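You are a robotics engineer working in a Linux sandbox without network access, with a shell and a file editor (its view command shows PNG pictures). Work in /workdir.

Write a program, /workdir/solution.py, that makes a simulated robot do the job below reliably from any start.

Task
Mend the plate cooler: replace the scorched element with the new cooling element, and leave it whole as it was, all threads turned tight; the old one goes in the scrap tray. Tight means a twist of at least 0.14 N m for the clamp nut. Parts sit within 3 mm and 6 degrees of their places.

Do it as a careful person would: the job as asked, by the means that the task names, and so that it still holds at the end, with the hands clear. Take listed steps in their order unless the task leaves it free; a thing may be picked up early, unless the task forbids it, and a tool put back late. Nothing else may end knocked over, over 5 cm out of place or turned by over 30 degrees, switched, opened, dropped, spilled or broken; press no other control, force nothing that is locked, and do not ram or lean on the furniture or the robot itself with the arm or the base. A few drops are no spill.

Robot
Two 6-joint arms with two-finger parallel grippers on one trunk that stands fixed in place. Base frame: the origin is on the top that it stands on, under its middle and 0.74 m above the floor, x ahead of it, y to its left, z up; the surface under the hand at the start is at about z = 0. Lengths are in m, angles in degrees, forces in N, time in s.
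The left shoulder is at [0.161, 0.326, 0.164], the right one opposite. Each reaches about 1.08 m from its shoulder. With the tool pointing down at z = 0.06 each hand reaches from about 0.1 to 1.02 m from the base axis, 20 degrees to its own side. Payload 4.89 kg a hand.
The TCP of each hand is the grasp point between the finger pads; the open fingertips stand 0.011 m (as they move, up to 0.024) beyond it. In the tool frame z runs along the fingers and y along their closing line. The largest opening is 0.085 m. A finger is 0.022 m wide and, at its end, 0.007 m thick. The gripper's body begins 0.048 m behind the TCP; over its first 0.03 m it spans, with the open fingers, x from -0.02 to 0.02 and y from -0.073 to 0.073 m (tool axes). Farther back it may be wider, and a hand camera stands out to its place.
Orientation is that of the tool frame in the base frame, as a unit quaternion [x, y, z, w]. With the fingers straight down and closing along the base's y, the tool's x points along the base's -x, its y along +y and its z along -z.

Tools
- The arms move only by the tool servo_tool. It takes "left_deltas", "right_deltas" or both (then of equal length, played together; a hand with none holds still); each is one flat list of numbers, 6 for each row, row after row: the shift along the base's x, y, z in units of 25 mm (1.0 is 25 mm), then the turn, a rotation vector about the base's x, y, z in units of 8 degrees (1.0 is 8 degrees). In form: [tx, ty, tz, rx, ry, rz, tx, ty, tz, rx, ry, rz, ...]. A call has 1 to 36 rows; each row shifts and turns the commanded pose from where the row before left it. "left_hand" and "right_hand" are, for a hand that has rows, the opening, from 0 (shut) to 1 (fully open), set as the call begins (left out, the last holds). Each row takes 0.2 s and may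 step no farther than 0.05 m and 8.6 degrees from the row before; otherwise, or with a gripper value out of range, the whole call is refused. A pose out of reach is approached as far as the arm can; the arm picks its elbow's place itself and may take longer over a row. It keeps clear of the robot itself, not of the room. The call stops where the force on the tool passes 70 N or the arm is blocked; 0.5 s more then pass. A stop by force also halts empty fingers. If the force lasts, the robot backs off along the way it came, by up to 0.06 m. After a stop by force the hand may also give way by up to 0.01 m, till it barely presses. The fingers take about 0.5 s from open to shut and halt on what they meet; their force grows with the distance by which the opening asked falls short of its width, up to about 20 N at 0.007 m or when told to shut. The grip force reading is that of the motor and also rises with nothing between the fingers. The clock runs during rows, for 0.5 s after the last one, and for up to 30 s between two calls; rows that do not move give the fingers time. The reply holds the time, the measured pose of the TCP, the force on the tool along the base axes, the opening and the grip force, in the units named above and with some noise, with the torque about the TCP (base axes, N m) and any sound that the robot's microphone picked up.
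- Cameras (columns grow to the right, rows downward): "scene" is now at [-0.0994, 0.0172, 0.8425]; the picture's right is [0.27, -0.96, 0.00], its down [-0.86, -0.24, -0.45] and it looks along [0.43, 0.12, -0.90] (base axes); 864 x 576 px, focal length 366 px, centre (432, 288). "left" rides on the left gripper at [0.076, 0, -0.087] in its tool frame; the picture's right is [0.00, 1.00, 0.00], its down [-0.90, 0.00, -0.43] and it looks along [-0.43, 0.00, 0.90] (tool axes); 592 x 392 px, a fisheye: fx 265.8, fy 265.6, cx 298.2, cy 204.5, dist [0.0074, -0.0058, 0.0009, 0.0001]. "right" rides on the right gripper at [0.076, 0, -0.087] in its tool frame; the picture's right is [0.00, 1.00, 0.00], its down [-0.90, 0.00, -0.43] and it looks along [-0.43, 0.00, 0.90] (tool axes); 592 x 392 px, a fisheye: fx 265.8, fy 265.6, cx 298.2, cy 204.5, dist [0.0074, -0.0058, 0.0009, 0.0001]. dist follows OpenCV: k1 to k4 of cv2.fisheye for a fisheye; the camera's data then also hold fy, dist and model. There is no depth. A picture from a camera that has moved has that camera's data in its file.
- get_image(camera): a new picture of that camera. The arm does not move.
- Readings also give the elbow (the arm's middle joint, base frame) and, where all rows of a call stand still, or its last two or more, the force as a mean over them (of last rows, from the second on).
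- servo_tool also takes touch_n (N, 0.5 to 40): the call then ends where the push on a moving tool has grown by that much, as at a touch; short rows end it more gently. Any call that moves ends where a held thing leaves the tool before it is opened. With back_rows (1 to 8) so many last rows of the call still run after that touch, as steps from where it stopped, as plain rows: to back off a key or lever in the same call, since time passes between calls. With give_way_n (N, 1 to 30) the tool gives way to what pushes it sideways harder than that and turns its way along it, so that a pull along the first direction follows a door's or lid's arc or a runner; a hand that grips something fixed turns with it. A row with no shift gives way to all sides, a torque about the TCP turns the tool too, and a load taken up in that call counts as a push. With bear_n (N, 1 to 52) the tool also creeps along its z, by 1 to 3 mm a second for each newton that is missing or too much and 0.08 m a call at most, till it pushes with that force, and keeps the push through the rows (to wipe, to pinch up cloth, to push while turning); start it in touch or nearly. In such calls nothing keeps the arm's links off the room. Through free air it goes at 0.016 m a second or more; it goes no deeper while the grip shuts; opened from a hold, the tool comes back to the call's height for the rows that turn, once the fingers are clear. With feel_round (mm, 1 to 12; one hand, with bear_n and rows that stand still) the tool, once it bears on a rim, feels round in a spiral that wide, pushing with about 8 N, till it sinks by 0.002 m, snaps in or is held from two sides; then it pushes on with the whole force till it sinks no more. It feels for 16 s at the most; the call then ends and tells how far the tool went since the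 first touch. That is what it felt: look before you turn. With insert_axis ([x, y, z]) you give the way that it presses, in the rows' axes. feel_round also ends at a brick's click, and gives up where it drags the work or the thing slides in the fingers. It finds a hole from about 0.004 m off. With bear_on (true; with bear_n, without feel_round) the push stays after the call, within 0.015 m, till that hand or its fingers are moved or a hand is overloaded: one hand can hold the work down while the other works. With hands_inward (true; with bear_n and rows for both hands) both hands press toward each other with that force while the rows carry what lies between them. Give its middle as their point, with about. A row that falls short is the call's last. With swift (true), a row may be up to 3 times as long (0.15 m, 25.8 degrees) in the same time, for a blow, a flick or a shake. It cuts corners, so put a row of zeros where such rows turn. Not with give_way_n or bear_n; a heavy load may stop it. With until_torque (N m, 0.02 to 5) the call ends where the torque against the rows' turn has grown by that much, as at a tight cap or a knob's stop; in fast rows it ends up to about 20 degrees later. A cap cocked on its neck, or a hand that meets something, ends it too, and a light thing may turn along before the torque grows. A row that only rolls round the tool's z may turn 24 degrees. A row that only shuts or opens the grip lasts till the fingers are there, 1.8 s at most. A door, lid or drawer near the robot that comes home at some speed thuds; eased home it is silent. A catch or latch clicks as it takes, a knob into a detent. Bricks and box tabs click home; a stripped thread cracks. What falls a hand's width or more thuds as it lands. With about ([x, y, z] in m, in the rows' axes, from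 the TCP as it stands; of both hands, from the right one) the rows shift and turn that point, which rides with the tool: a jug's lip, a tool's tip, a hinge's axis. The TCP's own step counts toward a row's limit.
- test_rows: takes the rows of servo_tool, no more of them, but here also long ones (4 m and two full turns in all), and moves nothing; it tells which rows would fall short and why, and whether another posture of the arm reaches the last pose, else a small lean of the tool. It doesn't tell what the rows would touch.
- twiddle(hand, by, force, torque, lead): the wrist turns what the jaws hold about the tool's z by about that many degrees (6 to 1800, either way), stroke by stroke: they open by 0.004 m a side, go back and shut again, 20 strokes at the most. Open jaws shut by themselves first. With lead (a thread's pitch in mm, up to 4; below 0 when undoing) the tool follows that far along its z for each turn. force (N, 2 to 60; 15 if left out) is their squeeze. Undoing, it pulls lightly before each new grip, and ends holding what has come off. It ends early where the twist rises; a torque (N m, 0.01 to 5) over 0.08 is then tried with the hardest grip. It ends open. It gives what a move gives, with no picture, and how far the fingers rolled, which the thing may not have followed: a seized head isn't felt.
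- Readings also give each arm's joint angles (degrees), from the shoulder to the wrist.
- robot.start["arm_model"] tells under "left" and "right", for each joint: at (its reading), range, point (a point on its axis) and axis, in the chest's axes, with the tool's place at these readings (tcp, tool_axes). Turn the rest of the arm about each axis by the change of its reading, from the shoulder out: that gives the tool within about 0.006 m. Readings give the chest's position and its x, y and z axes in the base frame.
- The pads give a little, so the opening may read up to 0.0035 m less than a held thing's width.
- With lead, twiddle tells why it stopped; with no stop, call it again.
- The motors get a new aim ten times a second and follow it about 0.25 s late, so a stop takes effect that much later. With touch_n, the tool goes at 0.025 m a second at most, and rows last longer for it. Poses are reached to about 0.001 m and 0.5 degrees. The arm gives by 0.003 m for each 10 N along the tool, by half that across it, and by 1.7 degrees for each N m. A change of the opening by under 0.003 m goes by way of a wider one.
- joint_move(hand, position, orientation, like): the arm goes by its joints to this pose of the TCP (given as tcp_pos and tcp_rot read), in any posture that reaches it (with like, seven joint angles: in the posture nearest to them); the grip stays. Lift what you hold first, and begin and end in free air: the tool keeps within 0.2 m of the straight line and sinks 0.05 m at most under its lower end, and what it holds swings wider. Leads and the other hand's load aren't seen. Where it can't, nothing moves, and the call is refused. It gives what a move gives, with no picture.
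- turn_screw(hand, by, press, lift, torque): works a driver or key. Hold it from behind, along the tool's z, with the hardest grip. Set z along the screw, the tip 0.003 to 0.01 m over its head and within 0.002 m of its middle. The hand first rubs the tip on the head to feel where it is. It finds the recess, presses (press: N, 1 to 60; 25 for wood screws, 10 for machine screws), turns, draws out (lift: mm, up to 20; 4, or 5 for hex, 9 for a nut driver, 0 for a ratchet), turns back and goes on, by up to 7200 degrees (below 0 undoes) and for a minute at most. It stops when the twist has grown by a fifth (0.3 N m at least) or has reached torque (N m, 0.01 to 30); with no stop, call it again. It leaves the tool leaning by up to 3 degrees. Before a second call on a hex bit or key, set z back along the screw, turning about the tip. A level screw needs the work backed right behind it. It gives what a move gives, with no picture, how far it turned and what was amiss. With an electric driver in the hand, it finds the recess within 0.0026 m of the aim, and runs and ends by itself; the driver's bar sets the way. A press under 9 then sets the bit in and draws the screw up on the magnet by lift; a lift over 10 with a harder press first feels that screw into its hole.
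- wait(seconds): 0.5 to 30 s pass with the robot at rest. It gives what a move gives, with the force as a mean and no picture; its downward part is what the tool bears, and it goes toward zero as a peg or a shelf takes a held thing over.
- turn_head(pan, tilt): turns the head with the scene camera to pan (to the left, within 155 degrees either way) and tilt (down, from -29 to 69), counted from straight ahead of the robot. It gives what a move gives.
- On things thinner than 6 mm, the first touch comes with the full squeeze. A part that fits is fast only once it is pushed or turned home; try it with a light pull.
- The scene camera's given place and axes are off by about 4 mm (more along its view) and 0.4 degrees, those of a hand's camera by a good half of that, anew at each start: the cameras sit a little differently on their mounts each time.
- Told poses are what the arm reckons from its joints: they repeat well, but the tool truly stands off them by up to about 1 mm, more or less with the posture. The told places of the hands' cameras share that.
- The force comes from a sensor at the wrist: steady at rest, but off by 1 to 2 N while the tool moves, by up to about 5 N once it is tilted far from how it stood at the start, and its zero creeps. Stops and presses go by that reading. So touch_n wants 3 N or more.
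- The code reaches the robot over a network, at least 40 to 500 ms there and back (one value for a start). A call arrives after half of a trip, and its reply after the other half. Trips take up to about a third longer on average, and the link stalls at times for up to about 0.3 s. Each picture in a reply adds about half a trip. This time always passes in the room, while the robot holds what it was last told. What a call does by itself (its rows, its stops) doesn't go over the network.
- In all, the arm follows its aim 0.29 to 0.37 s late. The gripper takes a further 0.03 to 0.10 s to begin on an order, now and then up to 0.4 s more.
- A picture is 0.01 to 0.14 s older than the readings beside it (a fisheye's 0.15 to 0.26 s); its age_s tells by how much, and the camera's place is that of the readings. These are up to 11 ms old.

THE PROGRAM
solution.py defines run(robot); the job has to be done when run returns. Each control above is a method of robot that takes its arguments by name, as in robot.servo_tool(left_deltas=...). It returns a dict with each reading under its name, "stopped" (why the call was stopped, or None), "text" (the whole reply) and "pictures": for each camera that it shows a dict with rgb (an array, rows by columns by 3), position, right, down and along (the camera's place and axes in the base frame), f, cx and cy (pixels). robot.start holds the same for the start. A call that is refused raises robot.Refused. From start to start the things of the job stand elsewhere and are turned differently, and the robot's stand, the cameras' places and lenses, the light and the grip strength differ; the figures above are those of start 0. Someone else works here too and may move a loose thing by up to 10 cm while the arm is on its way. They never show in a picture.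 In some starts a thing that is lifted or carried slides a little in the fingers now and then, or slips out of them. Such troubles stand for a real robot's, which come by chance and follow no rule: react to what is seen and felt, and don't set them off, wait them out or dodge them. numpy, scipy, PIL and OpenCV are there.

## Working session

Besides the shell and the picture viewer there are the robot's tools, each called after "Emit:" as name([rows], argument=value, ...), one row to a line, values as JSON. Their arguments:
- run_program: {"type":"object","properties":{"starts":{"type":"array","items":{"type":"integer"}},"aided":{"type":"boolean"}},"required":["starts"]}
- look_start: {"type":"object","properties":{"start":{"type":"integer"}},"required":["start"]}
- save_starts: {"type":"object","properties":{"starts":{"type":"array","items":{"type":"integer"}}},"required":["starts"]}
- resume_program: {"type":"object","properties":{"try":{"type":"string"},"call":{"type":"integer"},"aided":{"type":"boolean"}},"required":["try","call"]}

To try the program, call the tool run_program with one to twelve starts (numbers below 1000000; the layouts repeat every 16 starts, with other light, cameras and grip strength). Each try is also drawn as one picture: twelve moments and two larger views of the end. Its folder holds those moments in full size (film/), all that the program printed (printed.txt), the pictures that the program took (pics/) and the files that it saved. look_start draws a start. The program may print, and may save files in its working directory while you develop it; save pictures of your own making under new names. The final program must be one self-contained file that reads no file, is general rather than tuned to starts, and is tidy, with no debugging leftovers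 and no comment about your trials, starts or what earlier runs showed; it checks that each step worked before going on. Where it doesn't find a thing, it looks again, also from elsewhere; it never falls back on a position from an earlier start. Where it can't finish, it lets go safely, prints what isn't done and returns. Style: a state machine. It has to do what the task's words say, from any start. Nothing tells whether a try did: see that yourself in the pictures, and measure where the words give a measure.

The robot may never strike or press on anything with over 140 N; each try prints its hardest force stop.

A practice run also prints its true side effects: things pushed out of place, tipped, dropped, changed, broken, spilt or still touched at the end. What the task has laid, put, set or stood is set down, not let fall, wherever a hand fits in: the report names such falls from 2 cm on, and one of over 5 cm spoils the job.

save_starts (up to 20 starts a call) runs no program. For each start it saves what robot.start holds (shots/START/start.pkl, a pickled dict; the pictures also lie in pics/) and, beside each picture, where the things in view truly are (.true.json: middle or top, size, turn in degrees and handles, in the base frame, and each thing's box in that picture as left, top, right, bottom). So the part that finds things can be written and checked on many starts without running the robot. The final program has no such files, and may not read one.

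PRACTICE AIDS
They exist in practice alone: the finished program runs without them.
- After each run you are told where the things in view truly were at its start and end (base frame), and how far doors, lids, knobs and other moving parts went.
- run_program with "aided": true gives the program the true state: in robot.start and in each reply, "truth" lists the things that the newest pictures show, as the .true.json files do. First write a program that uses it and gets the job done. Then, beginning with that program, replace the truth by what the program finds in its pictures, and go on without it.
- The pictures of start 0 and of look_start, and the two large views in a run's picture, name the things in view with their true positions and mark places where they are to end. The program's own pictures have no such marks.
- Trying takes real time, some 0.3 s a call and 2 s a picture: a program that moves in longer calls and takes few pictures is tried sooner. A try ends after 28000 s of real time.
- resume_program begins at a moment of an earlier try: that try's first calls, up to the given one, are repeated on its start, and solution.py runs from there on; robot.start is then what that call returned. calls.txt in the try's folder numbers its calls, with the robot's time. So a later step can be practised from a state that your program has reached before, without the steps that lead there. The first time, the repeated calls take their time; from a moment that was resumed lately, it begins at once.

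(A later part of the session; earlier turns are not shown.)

View /workdir/v/m.png

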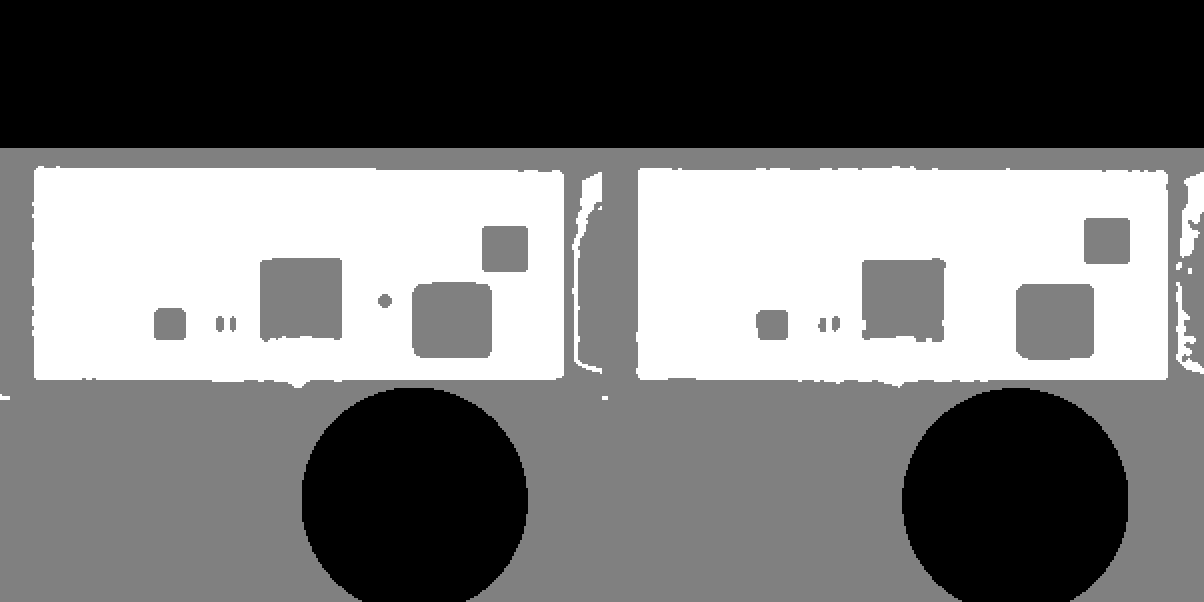

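```bash
cd /workdir && ls && wc -l src/*.py && cat build.sh drops.sh resume.sh tr.sh && cat src/a_vision.py
```

```text
build.sh
dev
drops.sh
pics
resume.sh
runs
shots
solution.py
src
src_v1
start0
summ.py
tr.sh
v
  552 src/a_vision.py
  239 src/b_arm.py
  669 src/c_job.py
  139 src/z_debug.py
 1599 total
#!/bin/bash
cd /workdir
if [ "$1" = final ]; then cat src/a_vision.py src/b_arm.py src/c_job.py > solution.py; else cat src/a_vision.py src/b_arm.py src/c_job.py src/z_debug.py > solution.py; fi
python -c "import ast;ast.parse(open('solution.py').read())" && python -c "import solution" && wc -l solution.py
#!/bin/bash
# dev build with N random practice drops
cd /workdir; ./build.sh
cat >> solution.py <<P

_DROPS = lambda rng: [(int(left), str(rng.choice(['up', 'carry', 'carry', 'down'])), float(rng.uniform(0.1, 0.9))) for left in rng.choice(${2:-np.arange(1, 17)}, $1, replace=False)]
P
#!/bin/bash
# ./resume.sh RUN CALL [STATE] : dev build that starts from a saved state
cd /workdir; ./build.sh
python - "$@" <<'P'
import sys,pickle
d=pickle.load(open(f'/workdir/runs/{sys.argv[1]}/states.pkl','rb'))[int(sys.argv[2])]
open('/workdir/solution.py','a').write(f"\n_RESUME={pickle.dumps(d)!r}\n_RESUME_CALL={sys.argv[2]}\n_RESUME_STATE={(sys.argv[3:] or ['next_step'])[0]!r}\n")
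P
#!/bin/bash
# tr.sh RUN FROM TO : trace lines between two calls
awk -v a=$2 -v b=$3 '/^  #/{n=substr($1,2)+0} n>=a&&n<=b' /workdir/runs/$1/trace.txt | grep -v " 1r d=\[0. 0. 0. 0.\]  p=" | sed 's/servo //; s/stopped in row/STOP/; s/(right hand): the force on the tool changed by as much as was asked.*//; s/  */ /g; s/\[ /[/g' | cut -c1-${4:-170}
"""Mend the plate cooler with the right hand.

The cooler is a stack on two studs: plate, element, heat sink, fan, guard and,
on each stud, a collar and a clamp nut. The program takes the stack down part by
part, lays the scorched element in the scrap tray and builds the stack up again
on the new element. Lengths are in metres and angles in degrees. A pose is an
array (x, y, z, yaw, lean about x, lean about y) of the middle of a part's underside.
"""
from dataclasses import dataclass, replace

import cv2
import numpy as np
from scipy.ndimage import gaussian_filter1d, map_coordinates
from scipy.optimize import least_squares
from scipy.spatial import ConvexHull
from scipy.spatial.transform import Rotation

MM = 0.001
UP = np.array([0.0, 0.0, 1.0])


# ---------------------------------------------------------------- geometry

def turned(vector, yaw):
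    """A level vector (x, y) turned by yaw about the vertical."""
    cos, sin = np.cos(np.radians(yaw)), np.sin(np.radians(yaw))
    return np.asarray(vector, float) @ np.array([[cos, sin], [-sin, cos]])


def bearing(vector):
    return np.degrees(np.arctan2(vector[1], vector[0]))


def nearest(angle, wish, period):
    """The angle, changed by whole periods, that is nearest to the wish."""
    return angle - period * np.round((angle - wish) / period)


def apart(a, b):
    """The level distance between two points."""
    return float(np.hypot(a[0] - b[0], a[1] - b[1]))


def pose_at(xy, z, yaw=0.0):
    return np.array([xy[0], xy[1], z, yaw, 0.0, 0.0])


def raised(pose, height):
    return pose + [0, 0, height, 0, 0, 0]


def pitched(position, yaw, pitch):
    """The pose that leans by pitch toward its own x."""
    return np.array([*position[:3], yaw, *turned((0, pitch), yaw)])


def attitude(pose):
    lean = Rotation.from_rotvec([pose[4], pose[5], 0.0], degrees=True)
    return lean * Rotation.from_euler("z", pose[3], degrees=True)


def pose_of(position, turn):
    """The pose with this position and attitude."""
    up = turn.apply(UP)
    axis = np.cross(UP, up) + [1e-12, 0, 0]
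    lean = axis / np.linalg.norm(axis) * np.degrees(np.arctan2(np.linalg.norm(axis), up[2]))
    ahead = (Rotation.from_rotvec(-lean, degrees=True) * turn).apply([1, 0, 0])
    return np.array([*position, bearing(ahead), *lean[:2]])


def tilt(pose):
    return float(np.hypot(pose[4], pose[5]))


def placed(points, pose):
    """Points of a thing's own frame, in the base frame."""
    return attitude(pose).apply(points) + pose[:3]


def carried(pose, frame):
    """A pose given in a frame, in the base frame."""
    return pose_of(placed(pose[:3], frame), attitude(frame) * attitude(pose))


def spin(axis, angle):
    return Rotation.from_euler(axis, angle, degrees=True)


def unit(vectors):
    return vectors / np.linalg.norm(vectors, axis=-1, keepdims=True)


# ---------------------------------------------------------------- the things

@dataclass
class Edge:
    """Points on a part, and at each the way along the edge and the way in which a colour channel falls."""
    channel: str
    points: np.ndarray
    along: np.ndarray
    normals: np.ndarray


def ring(channel, radius, z, sign=1, count=28):
    normals = np.array([[*turned((1, 0), 360 * (i + 0.5) / count), 0.0] for i in range(count)])
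    return Edge(channel, normals * radius + [0, 0, z], np.cross(UP, normals), sign * normals)


def sides(channel, half, z, facing=(0, 90, 180, 270), places=None):
    """Straight edges at half from the middle, with points at the given places along each."""
    places = np.linspace(-0.85, 0.85, 16) * half if places is None else places
    points = np.array([[*turned((half, place), yaw), z] for yaw in facing for place in places])
    normals = np.array([[*turned((1, 0), yaw), 0.0] for yaw in facing for _ in places])
    return Edge(channel, points, np.cross(UP, normals), normals)


@dataclass(frozen=True)
class Face:
    outline: list = ()      # edges that serve better than the silhouette
    details: list = ()      # edges that lie too close together to be told apart from a rough pose


def block(half_x, half_y, low, high):
    return MM * np.array([(x, y, z) for x in (-half_x, half_x) for y in (-half_y, half_y) for z in (low, high)])


def cylinder(radius, low, high):
    return MM * np.array([(*turned((radius, 0), angle), z) for angle in range(0, 360, 15) for z in (low, high)])


@dataclass(eq=False)
class Kind:
    """A sort of thing: how it looks and, for a part, where it sits and how it is held."""
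    name: str
    colour: str
    channel: str            # the colour channel in which it stands out from what is round it
    body: np.ndarray        # its corners
    symmetry: float         # the least yaw that leaves it looking the same; 0 if round
    top: Face = Face()
    underside: Face = Face()
    two_faced: bool = False  # either face may be up
    seat: float = 0.0       # its underside above the board when it is fitted
    hold: float = 0.0       # the TCP above its underside when it is held
    proof: float = 0.6      # the support from which a fit of it is believed

    @property
    def half(self):
        return self.body[:, 0].max()

    @property
    def height(self):
        return self.body[:, 2].max()

    def middle(self, pose):
        return placed(UP * self.height / 2, pose)

    def lying(self, middle, turn):
        """Its pose when its middle is at a point and it has an attitude."""
        return pose_of(middle - turn.apply(UP * self.height / 2), turn)

    def silhouette(self, eye, count=64):
        """The edge of its body as seen from a point of its own frame."""
        rays = self.body - eye
        ahead = unit(rays.mean(axis=0))
        flat = rays @ np.linalg.svd(ahead[None])[2][1:].T / (rays @ ahead)[:, None]
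        loop = ConvexHull(flat).vertices
        loop = np.append(loop, loop[0])
        ends = np.cumsum([0, *np.linalg.norm(np.diff(flat[loop], axis=0), axis=1)])
        side, share = np.divmod(np.interp((np.arange(count) + 0.5) / count * ends[-1], ends, range(len(ends))), 1)
        along = np.diff(self.body[loop], axis=0)[side.astype(int)]
        points = self.body[loop[side.astype(int)]] + share[:, None] * along
        normals = unit(np.cross(along, points - eye))
        normals *= np.sign(((points - self.body.mean(axis=0)) * normals).sum(axis=1))[:, None]
        return Edge(self.channel, points, unit(along), normals)

    def edges(self, eye, fine):
        """The edges to be seen from a point of its own frame."""
        facing = unit(eye - UP * self.height / 2)[2]
        face = self.top if facing > 0.6 else self.underside if facing < -0.6 else Face()
        return [*(face.outline or [self.silhouette(eye)]), *(face.details if fine else ())]


FIN_PITCH = 5.76 * MM

NUT = Kind("clamp nut", "red", "red", np.vstack([cylinder(10.4, 3, 15), cylinder(6, 0, 3)]), 0,
           top=Face([ring("red", 10.4 * MM, 15 * MM, count=48)], [ring("light", 2.4 * MM, 15 * MM, -1)]),
           underside=Face([ring("red", 10.4 * MM, 3 * MM, count=48)], [ring("light", 2.4 * MM, 0, -1)]),
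           seat=94.4 * MM, hold=26 * MM, proof=0.5)
COLLAR = Kind("collar", "yellow", "yellow", cylinder(6.6, 0, 11), 0, two_faced=True,
              top=Face([ring("yellow", 6.6 * MM, 11 * MM, count=48)], [ring("light", 2.5 * MM, 11 * MM, -1)]),
              seat=83.4 * MM, hold=25.5 * MM, proof=0.45)
GUARD = Kind("guard", "blue", "blue", block(29.45, 29.45, 0, 9.4), 90,
             top=Face(details=[ring("blue", 26.2 * MM, 9.4 * MM, -1)] + [
                 ring("blue", (radius + sign * 1.38) * MM, 9.4 * MM, sign)
                 for radius in (6.94, 13.44, 19.96) for sign in (1, -1)]),
             underside=Face(details=[ring("blue", 26.2 * MM, 0, -1)]),
             seat=74 * MM, hold=20.5 * MM)
FAN = Kind("fan", "black", "black", block(29.5, 29.5, 0, 20), 90,
           top=Face(details=[ring("white", 9.65 * MM, 20 * MM, count=48)]),
           seat=54 * MM, hold=21 * MM)
SINK = Kind("heat sink", "grey", "hue",
            np.vstack([block(29.5, 29.5, 0, 4), block(29.5, 18, 4, 24), block(19, 29.5, 4, 24)]), 180,
            top=Face([sides("white", 29.5 * MM, 24 * MM, (90, 270), np.linspace(-16, 16, 12) * MM),
                      sides("white", 29.5 * MM, 4 * MM, (0, 180), FIN_PITCH * np.array([-4.7, -4.2, -3.7, 3.7, 4.2, 4.7])),
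                      sides("white", 29.5 * MM, 4 * MM, (0, 180), FIN_PITCH * np.arange(-2.5, 3)),
                      sides("white", 29.5 * MM, 24 * MM, (0, 180), FIN_PITCH * np.arange(-3, 4))],
                     [sides("white", FIN_PITCH * fin + 0.75 * MM, 24 * MM, (90, 270), np.linspace(-16, 16, 3) * MM)
                      for fin in range(-4, 5)]),
            seat=30 * MM, hold=20.5 * MM)
NEW_ELEMENT = Kind("new element", "white", "white", block(20, 20, 0, 5), 90,
                   top=Face([sides("white", 20 * MM, 5 * MM)]), two_faced=True,
                   seat=25 * MM, hold=23 * MM, proof=0.75)
OLD_ELEMENT = replace(NEW_ELEMENT, name="scorched element", colour="beige")
PLATE = Kind("plate", "white", "white", block(49.55, 49.55, 0, 14.7), 90,
             top=Face([sides("white", 49.55 * MM, 14.7 * MM)]), proof=0.55)
TRAY = Kind("scrap tray", "orange", "red", block(50, 50, 0, 18), 90, proof=0.65)

STUD_OFFSET = 25 * MM       # from the cooler's middle, along both of its axes
STUD_TOP = 101 * MM         # above the board
STUD = cylinder(2, 0, STUD_TOP / MM)
TRAY_WALL = block(2, 50, 0, 18) + [48 * MM, 0, 0]
TRAY_FLOOR = 4 * MM
PITCH = 0.7 * MM
TIGHT = 0.2                 # N m


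# ---------------------------------------------------------------- pictures

CHANNELS = {"red": (1, -1, 0), "yellow": (0.6, 0.6, -0.8), "blue": (-1, 0, 0.75),
            "light": (0.5, 0.5, 0), "white": (0, 0, 1), "black": (0, -1, 0), "hue": (-0.7, 0, 0.7)}
FINGER_ROW = 0.085          # in a hand picture the fingers begin this many focal lengths below the centre


def colour_mask(rgb, colour):
    """Where a picture, divided by the board's colour, shows the named colour."""
    red, light, blue = np.moveaxis(np.log(rgb + 0.025), -1, 0)
    red, blue = red - light, blue - light
    cool = blue - red
    rules = {
        "board": lambda: (abs(red) < 0.055) & (abs(blue + 0.03) < 0.1) & (light > -0.8),
        "red": lambda: ((red > 0.25) & (blue > 0.02)) | ((red > 0.55) & (blue > -0.12)),
        "orange": lambda: (red > 0.27) & (blue < -0.03),
        "yellow": lambda: (blue < -0.15 - red) & (red < 0.25) & (light > -0.7),
        "blue": lambda: (cool > 0.5) | ((cool > 0.25) & (light < -0.6)),
        "black": lambda: light < -0.95,
        "grey": lambda: (cool > 0.12) & (cool < 0.5) & (light > -1.1),
        "white": lambda: (cool > 0.14) & (cool < 0.5) & (light > -0.3),
        "beige": lambda: (cool < 0.1) & (red < 0.25),
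    }
    return rules[colour]()


def patch(corners, shape):
    """An image that is 1 within the hull of corners, given as (column, row), and 0 elsewhere."""
    hull = cv2.convexHull(np.int32(np.round(corners * 16)))
    return cv2.fillConvexPoly(np.zeros(shape, np.uint8), hull, 255, cv2.LINE_AA, 4) / np.float32(255)


class Picture:
    """A picture with its camera, its colours divided by those of the board."""

    def __init__(self, shot, mount=np.zeros(6), board=np.ones(3)):
        self.rgb = (shot["rgb"] / board).astype(np.float32)
        left, _, right = np.linalg.svd(np.array([shot["right"], shot["down"], shot["along"]], float))
        self.told_axes, self.told_position = left @ right, np.array(shot["position"], float)
        self.focal = np.array([shot["f"], shot.get("fy", shot["f"])])
        self.centre = np.array([shot["cx"], shot["cy"]])
        self.fisheye = shot["dist"] if shot.get("model") == "fisheye" else None
        self.clear = shot["rgb"].max(axis=2) > 3
        if self.fisheye is not None:
            self.clear[int(self.centre[1] + FINGER_ROW * self.focal[1]):] = False
        self.channels = {}
        self.remount(mount)

    def remount(self, mount):
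        """Correct the told camera by a shift and a turn in its own axes."""
        self.position = self.told_position + mount[:3] @ self.told_axes
        self.axes = Rotation.from_rotvec(mount[3:], degrees=True).as_matrix() @ self.told_axes

    def project(self, points):
        seen = (np.asarray(points) - self.position) @ self.axes.T
        if self.fisheye is None:
            return seen[..., :2] / np.maximum(seen[..., 2:], 1e-6) * self.focal + self.centre
        off_axis = np.hypot(seen[..., 0], seen[..., 1]) + 1e-12
        angle = np.arctan2(off_axis, seen[..., 2])
        bent = angle * np.polyval([*self.fisheye[::-1], 1.0], angle ** 2)
        return seen[..., :2] * (bent / off_axis)[..., None] * self.focal + self.centre

    def plan(self, pose, half, cell, channel=None):
        """A level square round a pose, seen from straight above: colours or a channel, what is in view, places."""
        steps = np.arange(-round(half / cell), round(half / cell) + 1) * cell
        places = turned(np.stack(np.meshgrid(steps, steps, indexing="ij"), -1), pose[3]) + pose[:2]
        heights = np.full((*places.shape[:2], 1), pose[2])
        pixels = self.project(np.concatenate([places, heights], -1)).astype(np.float32)
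        clear = cv2.remap(self.clear.astype(np.uint8), pixels, None, cv2.INTER_NEAREST) > 0
        values = self.channel(channel) if channel else self.rgb
        return cv2.remap(values, pixels, None, cv2.INTER_LINEAR), clear, places

    def behind(self, points, z):
        """Where the lines of sight through points meet a level."""
        rays = points - self.position
        return self.position + rays * (z - self.position[2]) / rays[..., 2:]

    def usual_colour(self, pose, half):
        rgb, clear, _ = self.plan(pose, half, half / 50)
        return np.median(rgb[clear], axis=0)

    def share(self, colour, pose, half):
        """How much of what is in view of a level square has the colour."""
        rgb, clear, _ = self.plan(pose, half, MM)
        return colour_mask(rgb, colour)[clear].sum() / max(clear.sum(), 1)

    def cover(self, kind, pose):
        """How much of a thing's silhouette has its colour."""
        weights = patch(self.project(placed(kind.body, pose)), self.clear.shape) * self.clear
        return (weights * colour_mask(self.rgb, kind.colour)).sum() / max(weights.sum(), 1)

    def search(self, kind, near, radius, floor, least=0.5):
        """Rough poses of what looks like the kind within radius of near, the likeliest first."""
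        cell = max(MM, kind.half / 14)
        rgb, clear, places = self.plan(pose_at(near, floor + 0.7 * kind.height),
                                       radius + 2 * kind.half, cell)
        mask = (colour_mask(rgb, kind.colour) & clear).astype(np.float32)
        yaws = np.arange(-45, 45, 5) if kind.symmetry else np.zeros(1)
        scores = np.array([cv2.filter2D(mask, -1, stencil(kind, yaw, cell)) for yaw in yaws])
        best = np.where(np.linalg.norm(places - near[:2], axis=-1) <= radius, scores.max(axis=0), 0)
        poses = []
        while best.max() > least and len(poses) < 4:
            peak = np.unravel_index(best.argmax(), best.shape)
            around = np.linalg.norm(places - places[peak], axis=-1) < 1.5 * kind.half
            middle = places[around & (best > best[peak] - 0.02)].mean(axis=0)
            poses.append(pose_at(middle, floor, yaws[scores[:, peak[0], peak[1]].argmax()]))
            best[around] = 0
        return poses

    def trace(self, kind, pose, reach, fine=True):
        """Find a thing's edges within reach pixels of where the pose puts them. Gives marks and how many were sought."""
        turn, found, sought = attitude(pose), [], 0
        across = np.arange(-reach - 1, reach + 1.01, 0.25)
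        for edge in kind.edges(turn.inv().apply(self.position - pose[:3]), fine):
            pixels, along, out = (self.project(placed(edge.points + 0.1 * MM * step, pose))
                                  for step in (0, edge.along, edge.normals))
            along = unit(along - pixels)
            normal = along[:, ::-1] * [1, -1]
            out = normal * np.sign(((out - pixels) * normal).sum(axis=1))[:, None]
            lines = pixels[:, None] + out[:, None] * across[:, None]
            profile = np.mean([map_coordinates(self.channel(edge.channel), (lines + side * along[:, None]).T[::-1],
                                               order=1, mode="nearest").T for side in (-1, 0, 1)], axis=0)
            fall = -4 * gaussian_filter1d(profile, 2.5, axis=1, order=1, mode="nearest")
            at, rows = fall[:, 4:-4].argmax(axis=1) + 4, np.arange(len(pixels))
            before, peak, after = fall[rows, at - 1], fall[rows, at], fall[rows, at + 1]
            shift = across[at] + 0.125 * (before - after) / np.minimum(before - 2 * peak + after, -1e-9)
            clear = map_coordinates(self.clear, pixels.T[::-1], order=0)
            good = clear & (peak >= before) & (peak >= after) & (peak > 0.03)
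            found.append(np.column_stack([edge.points, pixels + out * shift[:, None], out])[good])
            sought += len(pixels)
        return np.vstack(found), sought

    def channel(self, name):
        if name not in self.channels:
            values = np.log(self.rgb + 0.05) if name == "hue" else self.rgb
            self.channels[name] = values @ np.float32(CHANNELS[name])
        return self.channels[name]

    def relief(self):
        """How strongly the colour changes from row to row, whichever way."""
        logs = cv2.GaussianBlur(np.log(self.rgb + 0.05), (0, 0), 0.8)
        return np.sqrt(np.linalg.norm(cv2.Sobel(logs, -1, 0, 1), axis=2))

    def misses(self, marks, pose):
        """By how many pixels the pose misses each traced mark."""
        points, pixels, out = np.split(marks, [3, 5], axis=1)
        return ((self.project(placed(points, pose)) - pixels) * out).sum(axis=1)


def stencil(kind, yaw, cell):
    """A filter that gives 1 on a patch of the kind's shape with none of its colour around it."""
    half = kind.half
    margin = 3 * MM + 0.25 * half
    count = int((half + 2 * margin) * 1.42 / cell)
    steps = np.arange(-count, count + 1) * cell
    places = turned(np.stack(np.meshgrid(steps, steps, indexing="ij"), -1), -yaw)
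    size = abs(places).max(axis=-1) if kind.symmetry else np.linalg.norm(places, axis=-1)
    inside = (size < half) & (size > 0.45 * half)
    outside = (size > half + 0.3 * margin) & (size < half + 1.3 * margin)
    return (inside / inside.sum() - outside / outside.sum()).astype(np.float32)


@dataclass
class Fit:
    pose: np.ndarray
    misses: np.ndarray      # in pixels, for each edge point that was found
    sought: int

    @property
    def support(self):
        """The share of the edge points that the pose meets."""
        return (abs(self.misses) < 0.8).sum() / self.sought

    @property
    def score(self):
        """Grows with each edge point that is met closely, and falls with each one that is not."""
        return np.exp(-(self.misses / 0.5) ** 2).sum() - 0.35 * self.sought


def fit(pictures, kind, pose, free=(0, 1, 3)):
    """Refine the free entries of a rough pose on the kind's edges."""
    free = [i for i in free if i != 3 or kind.symmetry or tilt(pose) > 45]
    strides = np.diag([MM, MM, MM, 2.0, 2.0, 2.0])[free]

    def stepped(step):
        change = step @ strides
        turn = Rotation.from_rotvec(change[[4, 5, 3]], degrees=True) * attitude(pose)
        return kind.lying(kind.middle(pose) + change[:3], turn)

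    def misses(step):
        trial = stepped(step)
        return np.concatenate([0.1 * step] + [p.misses(m, trial) for p, m in zip(pictures, marks)])

    for reach in (6, 4, 2.5, 1.5, 1.5):
        marks, sought = zip(*(picture.trace(kind, pose, reach, fine=reach < 2) for picture in pictures))
        if sum(map(len, marks)) < 12:
            return Fit(pose, np.zeros(0), sum(sought))
        best = least_squares(misses, np.zeros(len(free)), loss="cauchy", f_scale=reach / 4, max_nfev=15)
        pose = stepped(best.x)
    return Fit(pose, best.fun[len(free):], sum(sought))


def rim_filter(image):
    return cv2.GaussianBlur(image, (0, 0), 1) - cv2.GaussianBlur(image, (0, 0), 2.5)


def sweep(pictures, kind, middles, radius):
    """Rough poses of a part, the likeliest first. Its silhouette is tried in every attitude round each middle."""
    leans = [(0, 0)] + [turned((20, 0), way) for way in range(0, 360, 60) if kind.symmetry]
    ways = [(yaw, *lean) for yaw in (range(0, 90, 10) if kind.symmetry else [0]) for lean in leans]
    ways += [(yaw, *turned((90, 0), yaw)) for yaw in range(0, 180, 10 if kind.symmetry else 20)]
    cell = max(0.8 * MM, kind.half / 16)
    size, margin = round(1.6 * kind.half / cell) + 6, round(radius / cell)
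    found = []
    for middle in middles:
        plans = [picture.plan(pose_at(middle, middle[2]), (size + margin) * cell, cell, kind.channel)
                 for picture in pictures]
        rims = [np.tanh(rim_filter(values) / 0.02) * clear for values, clear, _ in plans]
        for way in ways:
            pose, scores = kind.lying(middle, attitude([0, 0, 0, *way])), 0
            for picture, rim in zip(pictures, rims):
                outline = (picture.behind(placed(kind.body, pose), middle[2]) - middle)[:, 1::-1] / cell + size
                shape = rim_filter(patch(outline, (2 * size + 1,) * 2))
                scores += cv2.matchTemplate(rim, shape / np.linalg.norm(shape), cv2.TM_CCORR)
            for _ in range(2):
                row, column = np.unravel_index(scores.argmax(), scores.shape)
                found.append((scores.max(), pose + [(row - margin) * cell, (column - margin) * cell, 0, 0, 0, 0]))
                cv2.circle(scores, (column, row), round(kind.half / cell), 0, -1)
    return [pose for _, pose in sorted(found, key=lambda entry: -entry[0])]


def locate(pictures, kind, middles, radius, taken):
    """The pose of a part that lies any way up within radius of one of the middles and at none of taken, or None."""
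    def vacant(pose):
        return all(np.linalg.norm(kind.middle(pose) - middle) > 0.01 for middle in taken)

    roughs = [pose for pose in sweep(pictures, kind, middles, radius) if vacant(pose)]
    flat = spread([pose for pose in roughs if tilt(pose) < 45], kind, *((14, 5) if kind.symmetry else (3, 1)))
    on_side = spread([pose for pose in roughs if tilt(pose) > 45], kind, 3, 2)
    turns = [spin("xz", (flip, yaw)) for flip in ([0] if kind.two_faced else [0, 180])
             for yaw in ([0, 90] if kind.symmetry == 180 and not flip else [0])]
    free = range(6 if kind.symmetry else 4)
    fits = [fit(pictures, kind, kind.lying(kind.middle(pose), attitude(pose) * turn), free)
            for pose in flat + on_side for turn in turns]
    finals = []
    for rough in sorted(fits, key=lambda found: -found.score)[:5]:
        pose = fit(pictures, kind, rough.pose, free).pose
        views = [fit([picture], kind, pose, (0, 1)) for picture in pictures]
        finals.append(Fit(pose, np.concatenate([view.misses for view in views]), sum(view.sought for view in views)))
    best = max((found for found in finals if vacant(found.pose)), key=lambda found: found.score, default=None)
    if best and best.support > kind.proof and np.percentile([p.cover(kind, best.pose) for p in pictures], 75) > 0.4:
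        return best.pose
    return None


def spread(poses, kind, count, crowd):
    """The first count poses of a list, with no more than crowd of them round one place."""
    chosen, middles = [], np.zeros((0, 3))
    for pose in poses:
        if (np.linalg.norm(middles - kind.middle(pose), axis=1) < 0.6 * kind.half).sum() < crowd:
            chosen.append(pose)
            middles = np.vstack([middles, kind.middle(pose)])
            if len(chosen) == count:
                break
    return chosen


def sightings(picture, kind, middle, radius):
    """Middles of what may be a part at about the height of middle and within radius of it, by shape and by colour."""
    by_colour = picture.search(kind, middle, radius, middle[2] - kind.height / 2, least=0.3)
    if not kind.symmetry:
        return [kind.middle(pose) for pose in by_colour]
    fits = [fit([picture], kind, pose, range(6))
            for pose in spread(sweep([picture], kind, [middle], radius), kind, 16, 2)]
    by_shape = [found.pose for found in sorted(fits, key=lambda found: -found.support)
                if found.support > 0.8 * kind.proof and picture.cover(kind, found.pose) > 0.4]
    poses = spread(by_shape, kind, 2, 1) + (by_colour[:2] if kind is not OLD_ELEMENT else [])
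    return [picture.behind(kind.middle(pose), middle[2]) for pose in poses]


def fit_mount(pictures, poses, top):
    """Find how the hand camera sits on its mount from views of the whole cooler.

    poses holds the guard's pose as fitted in each picture alone, and top the height of its top face.
    Gives the mount, the pose of the cooler's underside and the typical miss in pixels.
    """
    marks = []
    for picture, pose in zip(pictures, poses):
        plate = fit([picture], PLATE, pose - [0, 0, GUARD.seat, 0, 0, 0]).pose
        marks.append((picture.trace(GUARD, pose, 1.5)[0], picture.trace(PLATE, plate, 1.5)[0]))
    floor = top - GUARD.height - GUARD.seat
    doubt = np.array([3 * MM] * 3 + [0.35] * 3)

    def misses(values):
        guard, plate = pose_at(values[6:8], floor + GUARD.seat, values[8]), pose_at(values[9:11], floor, values[11])
        parts = [values[:6] / doubt]
        for picture, (on_guard, on_plate) in zip(pictures, marks):
            picture.remount(values[:6])
            miss = np.concatenate([picture.misses(on_guard, guard), picture.misses(on_plate, plate)])
            parts.append(np.sign(miss) * 0.4 * np.sqrt(np.log1p((miss / 0.4) ** 2)))
        return np.concatenate(parts)

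    rough = np.mean(poses, axis=0)[[0, 1, 3]]
    best = least_squares(misses, np.concatenate([np.zeros(6), rough, rough]), x_scale="jac", max_nfev=40)
    return best.x[:6], pose_at(best.x[6:8], floor, best.x[8]), np.median(abs(best.fun))


def slide(before, after, kind, pose):
    """By how many pixels a held part has moved between two pictures; pose is its pose in the first."""
    if kind.symmetry:
        rim = [(x * (kind.half + MM), y * (kind.half - 3 * MM)) for x in (-1, 1) for y in (-1, 1)]
    else:
        rim = [turned((kind.half - 0.5 * MM, 0), angle) for angle in range(0, 360, 20)]
    corners = before.project(placed(np.array([[*xy, z] for xy in rim for z in (0, kind.height)]), pose))
    mask = np.zeros(before.rgb.shape[:2], np.uint8)
    cv2.fillConvexPoly(mask, cv2.convexHull(np.round(corners).astype(np.int32)), 1)
    x, y, width, height = cv2.boundingRect(mask)
    first, second = before.relief(), after.relief()
    box, reach = np.s_[y:y + height, x:x + width], 12
    match = cv2.matchTemplate(second[y - reach:y + height + reach, x:x + width], first[box],
                              cv2.TM_CCOEFF_NORMED, mask=mask[box].astype(np.float32))[:, 0]
    at = match.argmax()
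    if match[at] < 0.35 or at in (0, 2 * reach):
        return float(reach)
    above, peak, below = match[at - 1:at + 2]
    return abs(at - reach + 0.5 * (above - below) / (above - 2 * peak + below))
```

```bash
cd /workdir && cat src/b_arm.py
```

```text
# ---------------------------------------------------------------- the hand

FULL_OPENING = 85.3 * MM
FINGER_HALF = 11 * MM       # half of a finger's width
CAMERA_BACK = 76 * MM       # the hand camera rides this far toward the hand's -x
WRIST = 0.242               # above the TCP
PITCHES = [(0, 0), (20, 20), (-20, -20), (35, 35), (-35, -35), (-35, 55), (55, -35)]    # to grasp, to set down


def fingertips(width):
    """How far the fingertips stand beyond the TCP at an opening."""
    return MM * np.interp(width / MM, [21.5, 40.5, 59.2, 85.3], [23.6, 22.2, 18.5, 10.4])


def room_for(kind):
    """The opening with which the fingers go round a part."""
    return 2 * kind.half + 13 * MM


def hand_points(kind):
    """Points on the underside of the hand, in its own frame, as it shuts on a part."""
    outer = room_for(kind) / 2
    across = [(kind.half + 4 * MM, -fingertips(2 * kind.half)), (outer + 7 * MM, -fingertips(2 * outer)),
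              (outer + 2 * MM, -fingertips(2 * outer)), (outer + 25 * MM, 0.01), (0.045, 0.045), (0.073, 0.045)]
    points = [(x, side * y, z) for x in np.linspace(-FINGER_HALF, FINGER_HALF, 5) for side in (-1, 1) for y, z in across]
    points += [(-x, y, 0.065) for x in (0.05, 0.075, 0.1) for y in (-0.025, 0, 0.025)]
    return np.array(points + [(*turned((0.045, 0), angle), z) for angle in range(0, 360, 45) for z in (0.09, 0.15, 0.24)])


@dataclass
class Grasp:
    hand: np.ndarray        # the pose of the hand
    inside: np.ndarray      # the pose of the part in the hand's frame
    pitch: float = 0.0      # of the hand toward the part's lowest face
    rest: float = 0.0       # the pitch with which the part is to be set down
    snug: bool = True       # the part is held just as it has to be for fitting
    picture: Picture = None  # taken as the fingers shut

    def resting(self, kind, spot):
        """The pose of the hand that sets the part down on a spot, with the spot's yaw."""
        hand = pitched(np.zeros(3), spot[3], self.rest)
        corners = placed(kind.body, carried(self.inside, hand))
        hand[:3] = spot[:3] - [*kind.middle(carried(self.inside, hand))[:2], corners[:, 2].min()]
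        return hand


def plain_grasp(kind, pose):
    return Grasp(raised(pose, kind.hold), pose_at((0, 0), -kind.hold))


def grasps(kind, pose):
    """Ways to grasp a part so that it can be set down right way up or, failing that, on its side."""
    turn, middle = attitude(pose), kind.middle(pose)
    face, gap = turn.apply(UP), kind.hold - fingertips(2 * kind.half)
    ways = {-1: [], 0: [], 1: []}
    for angle in range(0, 360, 90 if kind.symmetry else 15):
        across = turn.apply([*turned((0, 1), angle), 0])
        up = max((sign * axis for axis in (face, np.cross(across, face)) for sign in (1, -1)), key=lambda axis: axis[2])
        if up[2] < 0.6:
            continue
        level = Rotation.from_matrix(np.column_stack([np.cross(across, up), across, up]))
        half_x, _, half_z = abs((level.inv() * turn).apply(kind.body - UP * kind.height / 2)).max(axis=0)
        for pitch, rest in PITCHES:
            hand = level * spin("y", pitch)
            dips = gap + FINGER_HALF * abs(np.sin(np.radians([pitch, rest])))
            beyond = min(half_x - dips[1], 4 * MM) if kind.symmetry else 2 * MM
            tips = level.apply([-np.sign(pitch) * beyond, 0, max(dips[0] - half_z, -10 * MM)])
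            tcp = tips + hand.apply(UP) * fingertips(2 * kind.half)
            inside = kind.lying(-hand.inv().apply(tcp), hand.inv() * turn)
            upright = round((spin("y", rest) * attitude(inside)).apply(UP)[2])
            snug = pitch == 0 and tilt(pose) < 1 and angle % (kind.symmetry or 15) == 0
            grasp = Grasp(pose_of(middle + tcp, hand), inside, pitch, rest, snug)
            ways[abs(upright) if kind.two_faced else upright].append(grasp)
    return ways[1] or ways[0]


# ---------------------------------------------------------------- the arm

class Setback(Exception):
    """A step did not work, but may be tried again."""


class Slipped(Setback):
    """The held part has left the fingers."""


class Stuck(Exception):
    """The job cannot go on."""


FINGERS_DOWN = Rotation.from_quat([0, 1, 0, 0])
ROW_UNITS = np.array([25 * MM] * 3 + [8.0] * 3)
REACH = 0.87                # of the wrist, from the arm's own base axis
WRIST_ASIDE = 0.138         # of the plane in which the upper arm swings


def base_axis(start, side):
    return np.add(start["chest position"], start["arm_model"][side]["point"][0])[:2]


def swing_left_arm_back(robot):
    """Swing the left arm about its base, away from the work."""
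    axis, start = base_axis(robot.start, "left"), np.array(robot.start["left_tcp_pos"])
    out = start[:2] - axis
    path = np.linspace([np.hypot(*out), bearing(out), start[2]], [0.42, 135, 0.38], 25)
    poses = [[*(axis + turned((radius, 0), angle)), z, 0, 0, angle] for radius, angle, z in path]
    return robot.servo_tool(left_deltas=(np.diff(poses, axis=0) / ROW_UNITS).ravel().tolist())


class Arm:
    """The right arm. Its poses are those of the TCP; with no lean, the fingers point straight down."""

    def __init__(self, robot):
        self.robot, self.reading = robot, robot.start
        self.axis = base_axis(robot.start, "right")
        self.load = None        # the kind of thing that it carries
        self.tare = np.zeros(3)
        self.aim = self.pose    # rows are steps from the commanded pose, so that pose is kept track of
        self.target = self.pose

    @property
    def pose(self):
        """The measured pose, with its yaw counted on through the whole range of the wrist."""
        joints = self.reading["right_joint angles"]
        pose = pose_of(self.reading["right_tcp_pos"], Rotation.from_quat(self.reading["right_tcp_rot"]) * FINGERS_DOWN)
        pose[3] = nearest(pose[3], joints[0] - joints[6], 360)
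        return pose

    @property
    def z(self):
        return self.reading["right_tcp_pos"][2]

    @property
    def width(self):
        return self.reading["right_opening"]

    @property
    def force(self):
        return self.reading["right_wrist_force"] - self.tare

    @property
    def gripping(self):
        return self.width > 3 * MM and self.reading["right_gripper_force"] > 2

    def middle_yaw(self, pose):
        """The yaw with which the wrist is in the middle of its range at a place."""
        out = placed(UP * WRIST, pose)[:2] - self.axis
        return bearing(out) - np.degrees(np.arcsin(min(WRIST_ASIDE / np.hypot(*out), 1)))

    def yaw_limits(self, pose):
        return self.middle_yaw(pose) + np.array([-162, 162])

    def reaches(self, pose):
        return (0.3 < apart(placed(UP * WRIST, pose), self.axis) < REACH
                and abs(pose[3] - self.middle_yaw(pose)) < 150 and tilt(pose) < 62)

    def resync(self):
        self.aim = self.pose
        self.target = np.concatenate([self.aim[:4], self.target[4:]])

    def play(self, path, width=None, **options):
        """Go through poses, one row each. Tells whether one of the options ended the rows early."""
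        if width is not None:
            options["right_hand"] = min(width / FULL_OPENING, 1.0)
        for first in range(0, len(path), 36):
            poses = [self.aim, *path[first:first + 36]]
            rows = [[*(after[:3] - before[:3]), *(attitude(after) * attitude(before).inv()).as_rotvec(degrees=True)]
                    for before, after in zip(poses, poses[1:])]
            self.reading = self.robot.servo_tool(right_deltas=(rows / ROW_UNITS).round(6).ravel().tolist(), **options)
            stop = self.reading["stopped"] or ""
            self.reckon(poses[-1], stop, yielding=options.keys() & {"bear_n", "give_way_n"})
            if self.load and self.width < 2 * self.load.half - 5 * MM:
                raise Slipped(f"the {self.load.name} has slipped out of the fingers")
            if stop and options.keys() & {"touch_n", "until_torque", "bear_n", "give_way_n"}:
                return True
            if stop:
                raise Setback(stop)
        return False

    def reckon(self, end, stop, yielding):
        """Work out the commanded pose after a call that was to go to end."""
        pose, shift = self.pose, end[:3] - self.aim[:3]
        if "row's line" in stop and shift.any() and not yielding:
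            self.aim = self.aim + (end - self.aim) * ((pose - self.aim)[:3] @ shift) / (shift @ shift)
        elif stop or yielding or np.linalg.norm((end - pose)[:3]) > 8 * MM:
            self.resync()
        elif np.linalg.norm(self.force) < 2 and (self.load or not self.gripping):
            self.aim = end + 0.4 * (pose - end)
        else:
            self.aim = end

    def stay(self, rows=1, **options):
        return self.play([self.aim] * rows, **options)

    def weigh_in(self):
        """Take the force in free air as its zero."""
        self.stay()
        self.tare = np.array(self.reading["right_wrist_force"])

    def move(self, target, step=0.03, settle=0, **options):
        """Go in a straight line."""
        self.target = np.array(target, float)
        change = self.target - self.aim
        count = int(max(np.linalg.norm(change[:3]) / step, (abs(change[3]) + tilt(change)) / 8)) + 1
        return self.play([*np.linspace(self.aim, self.target, count + 1)[1:], *[self.target] * settle], **options)

    def level(self, z, **options):
        """Go straight up or down to a height."""
        return self.move(raised(self.target, z - self.target[2]), **options)

    def touch_down(self, z, force=3):
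        """Go down toward a height till something is met. Gives the height of that touch, or None."""
        return self.z if self.level(z, step=3 * MM, touch_n=force) else None

    def roll_to(self, yaw, wait=0, **options):
        """Turn the hand about its own axis."""
        self.target[3], angle = yaw, yaw - self.aim[3]
        angles = [0] * wait + [*np.linspace(0, angle, int(abs(angle) / 23.9) + 2)[1:]]
        return self.play([self.aim + [0, 0, 0, step, 0, 0] for step in angles], **options)

    def grasp(self, kind, width=0.0):
        """Shut the fingers and check that they have met something as wide as the kind."""
        self.stay(width=width)
        if not -2.5 * MM < self.width - 2 * kind.half < 1.5 * MM:
            self.stay(width=max(room_for(kind), self.width + 6 * MM))
            raise Setback(f"the fingers did not meet the {kind.name}")

    def release(self):
        self.load = None
        if self.gripping:
            self.stay(width=self.width + 13 * MM)

    def tighten(self):
        """Turn the nut between the fingers on. Tells whether it has become tight."""
        self.reading = self.robot.twiddle(hand="right", by=360, force=20, torque=TIGHT, lead=PITCH / MM)
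        self.resync()
        return "torque asked for" in (self.reading["stopped"] or "")
```

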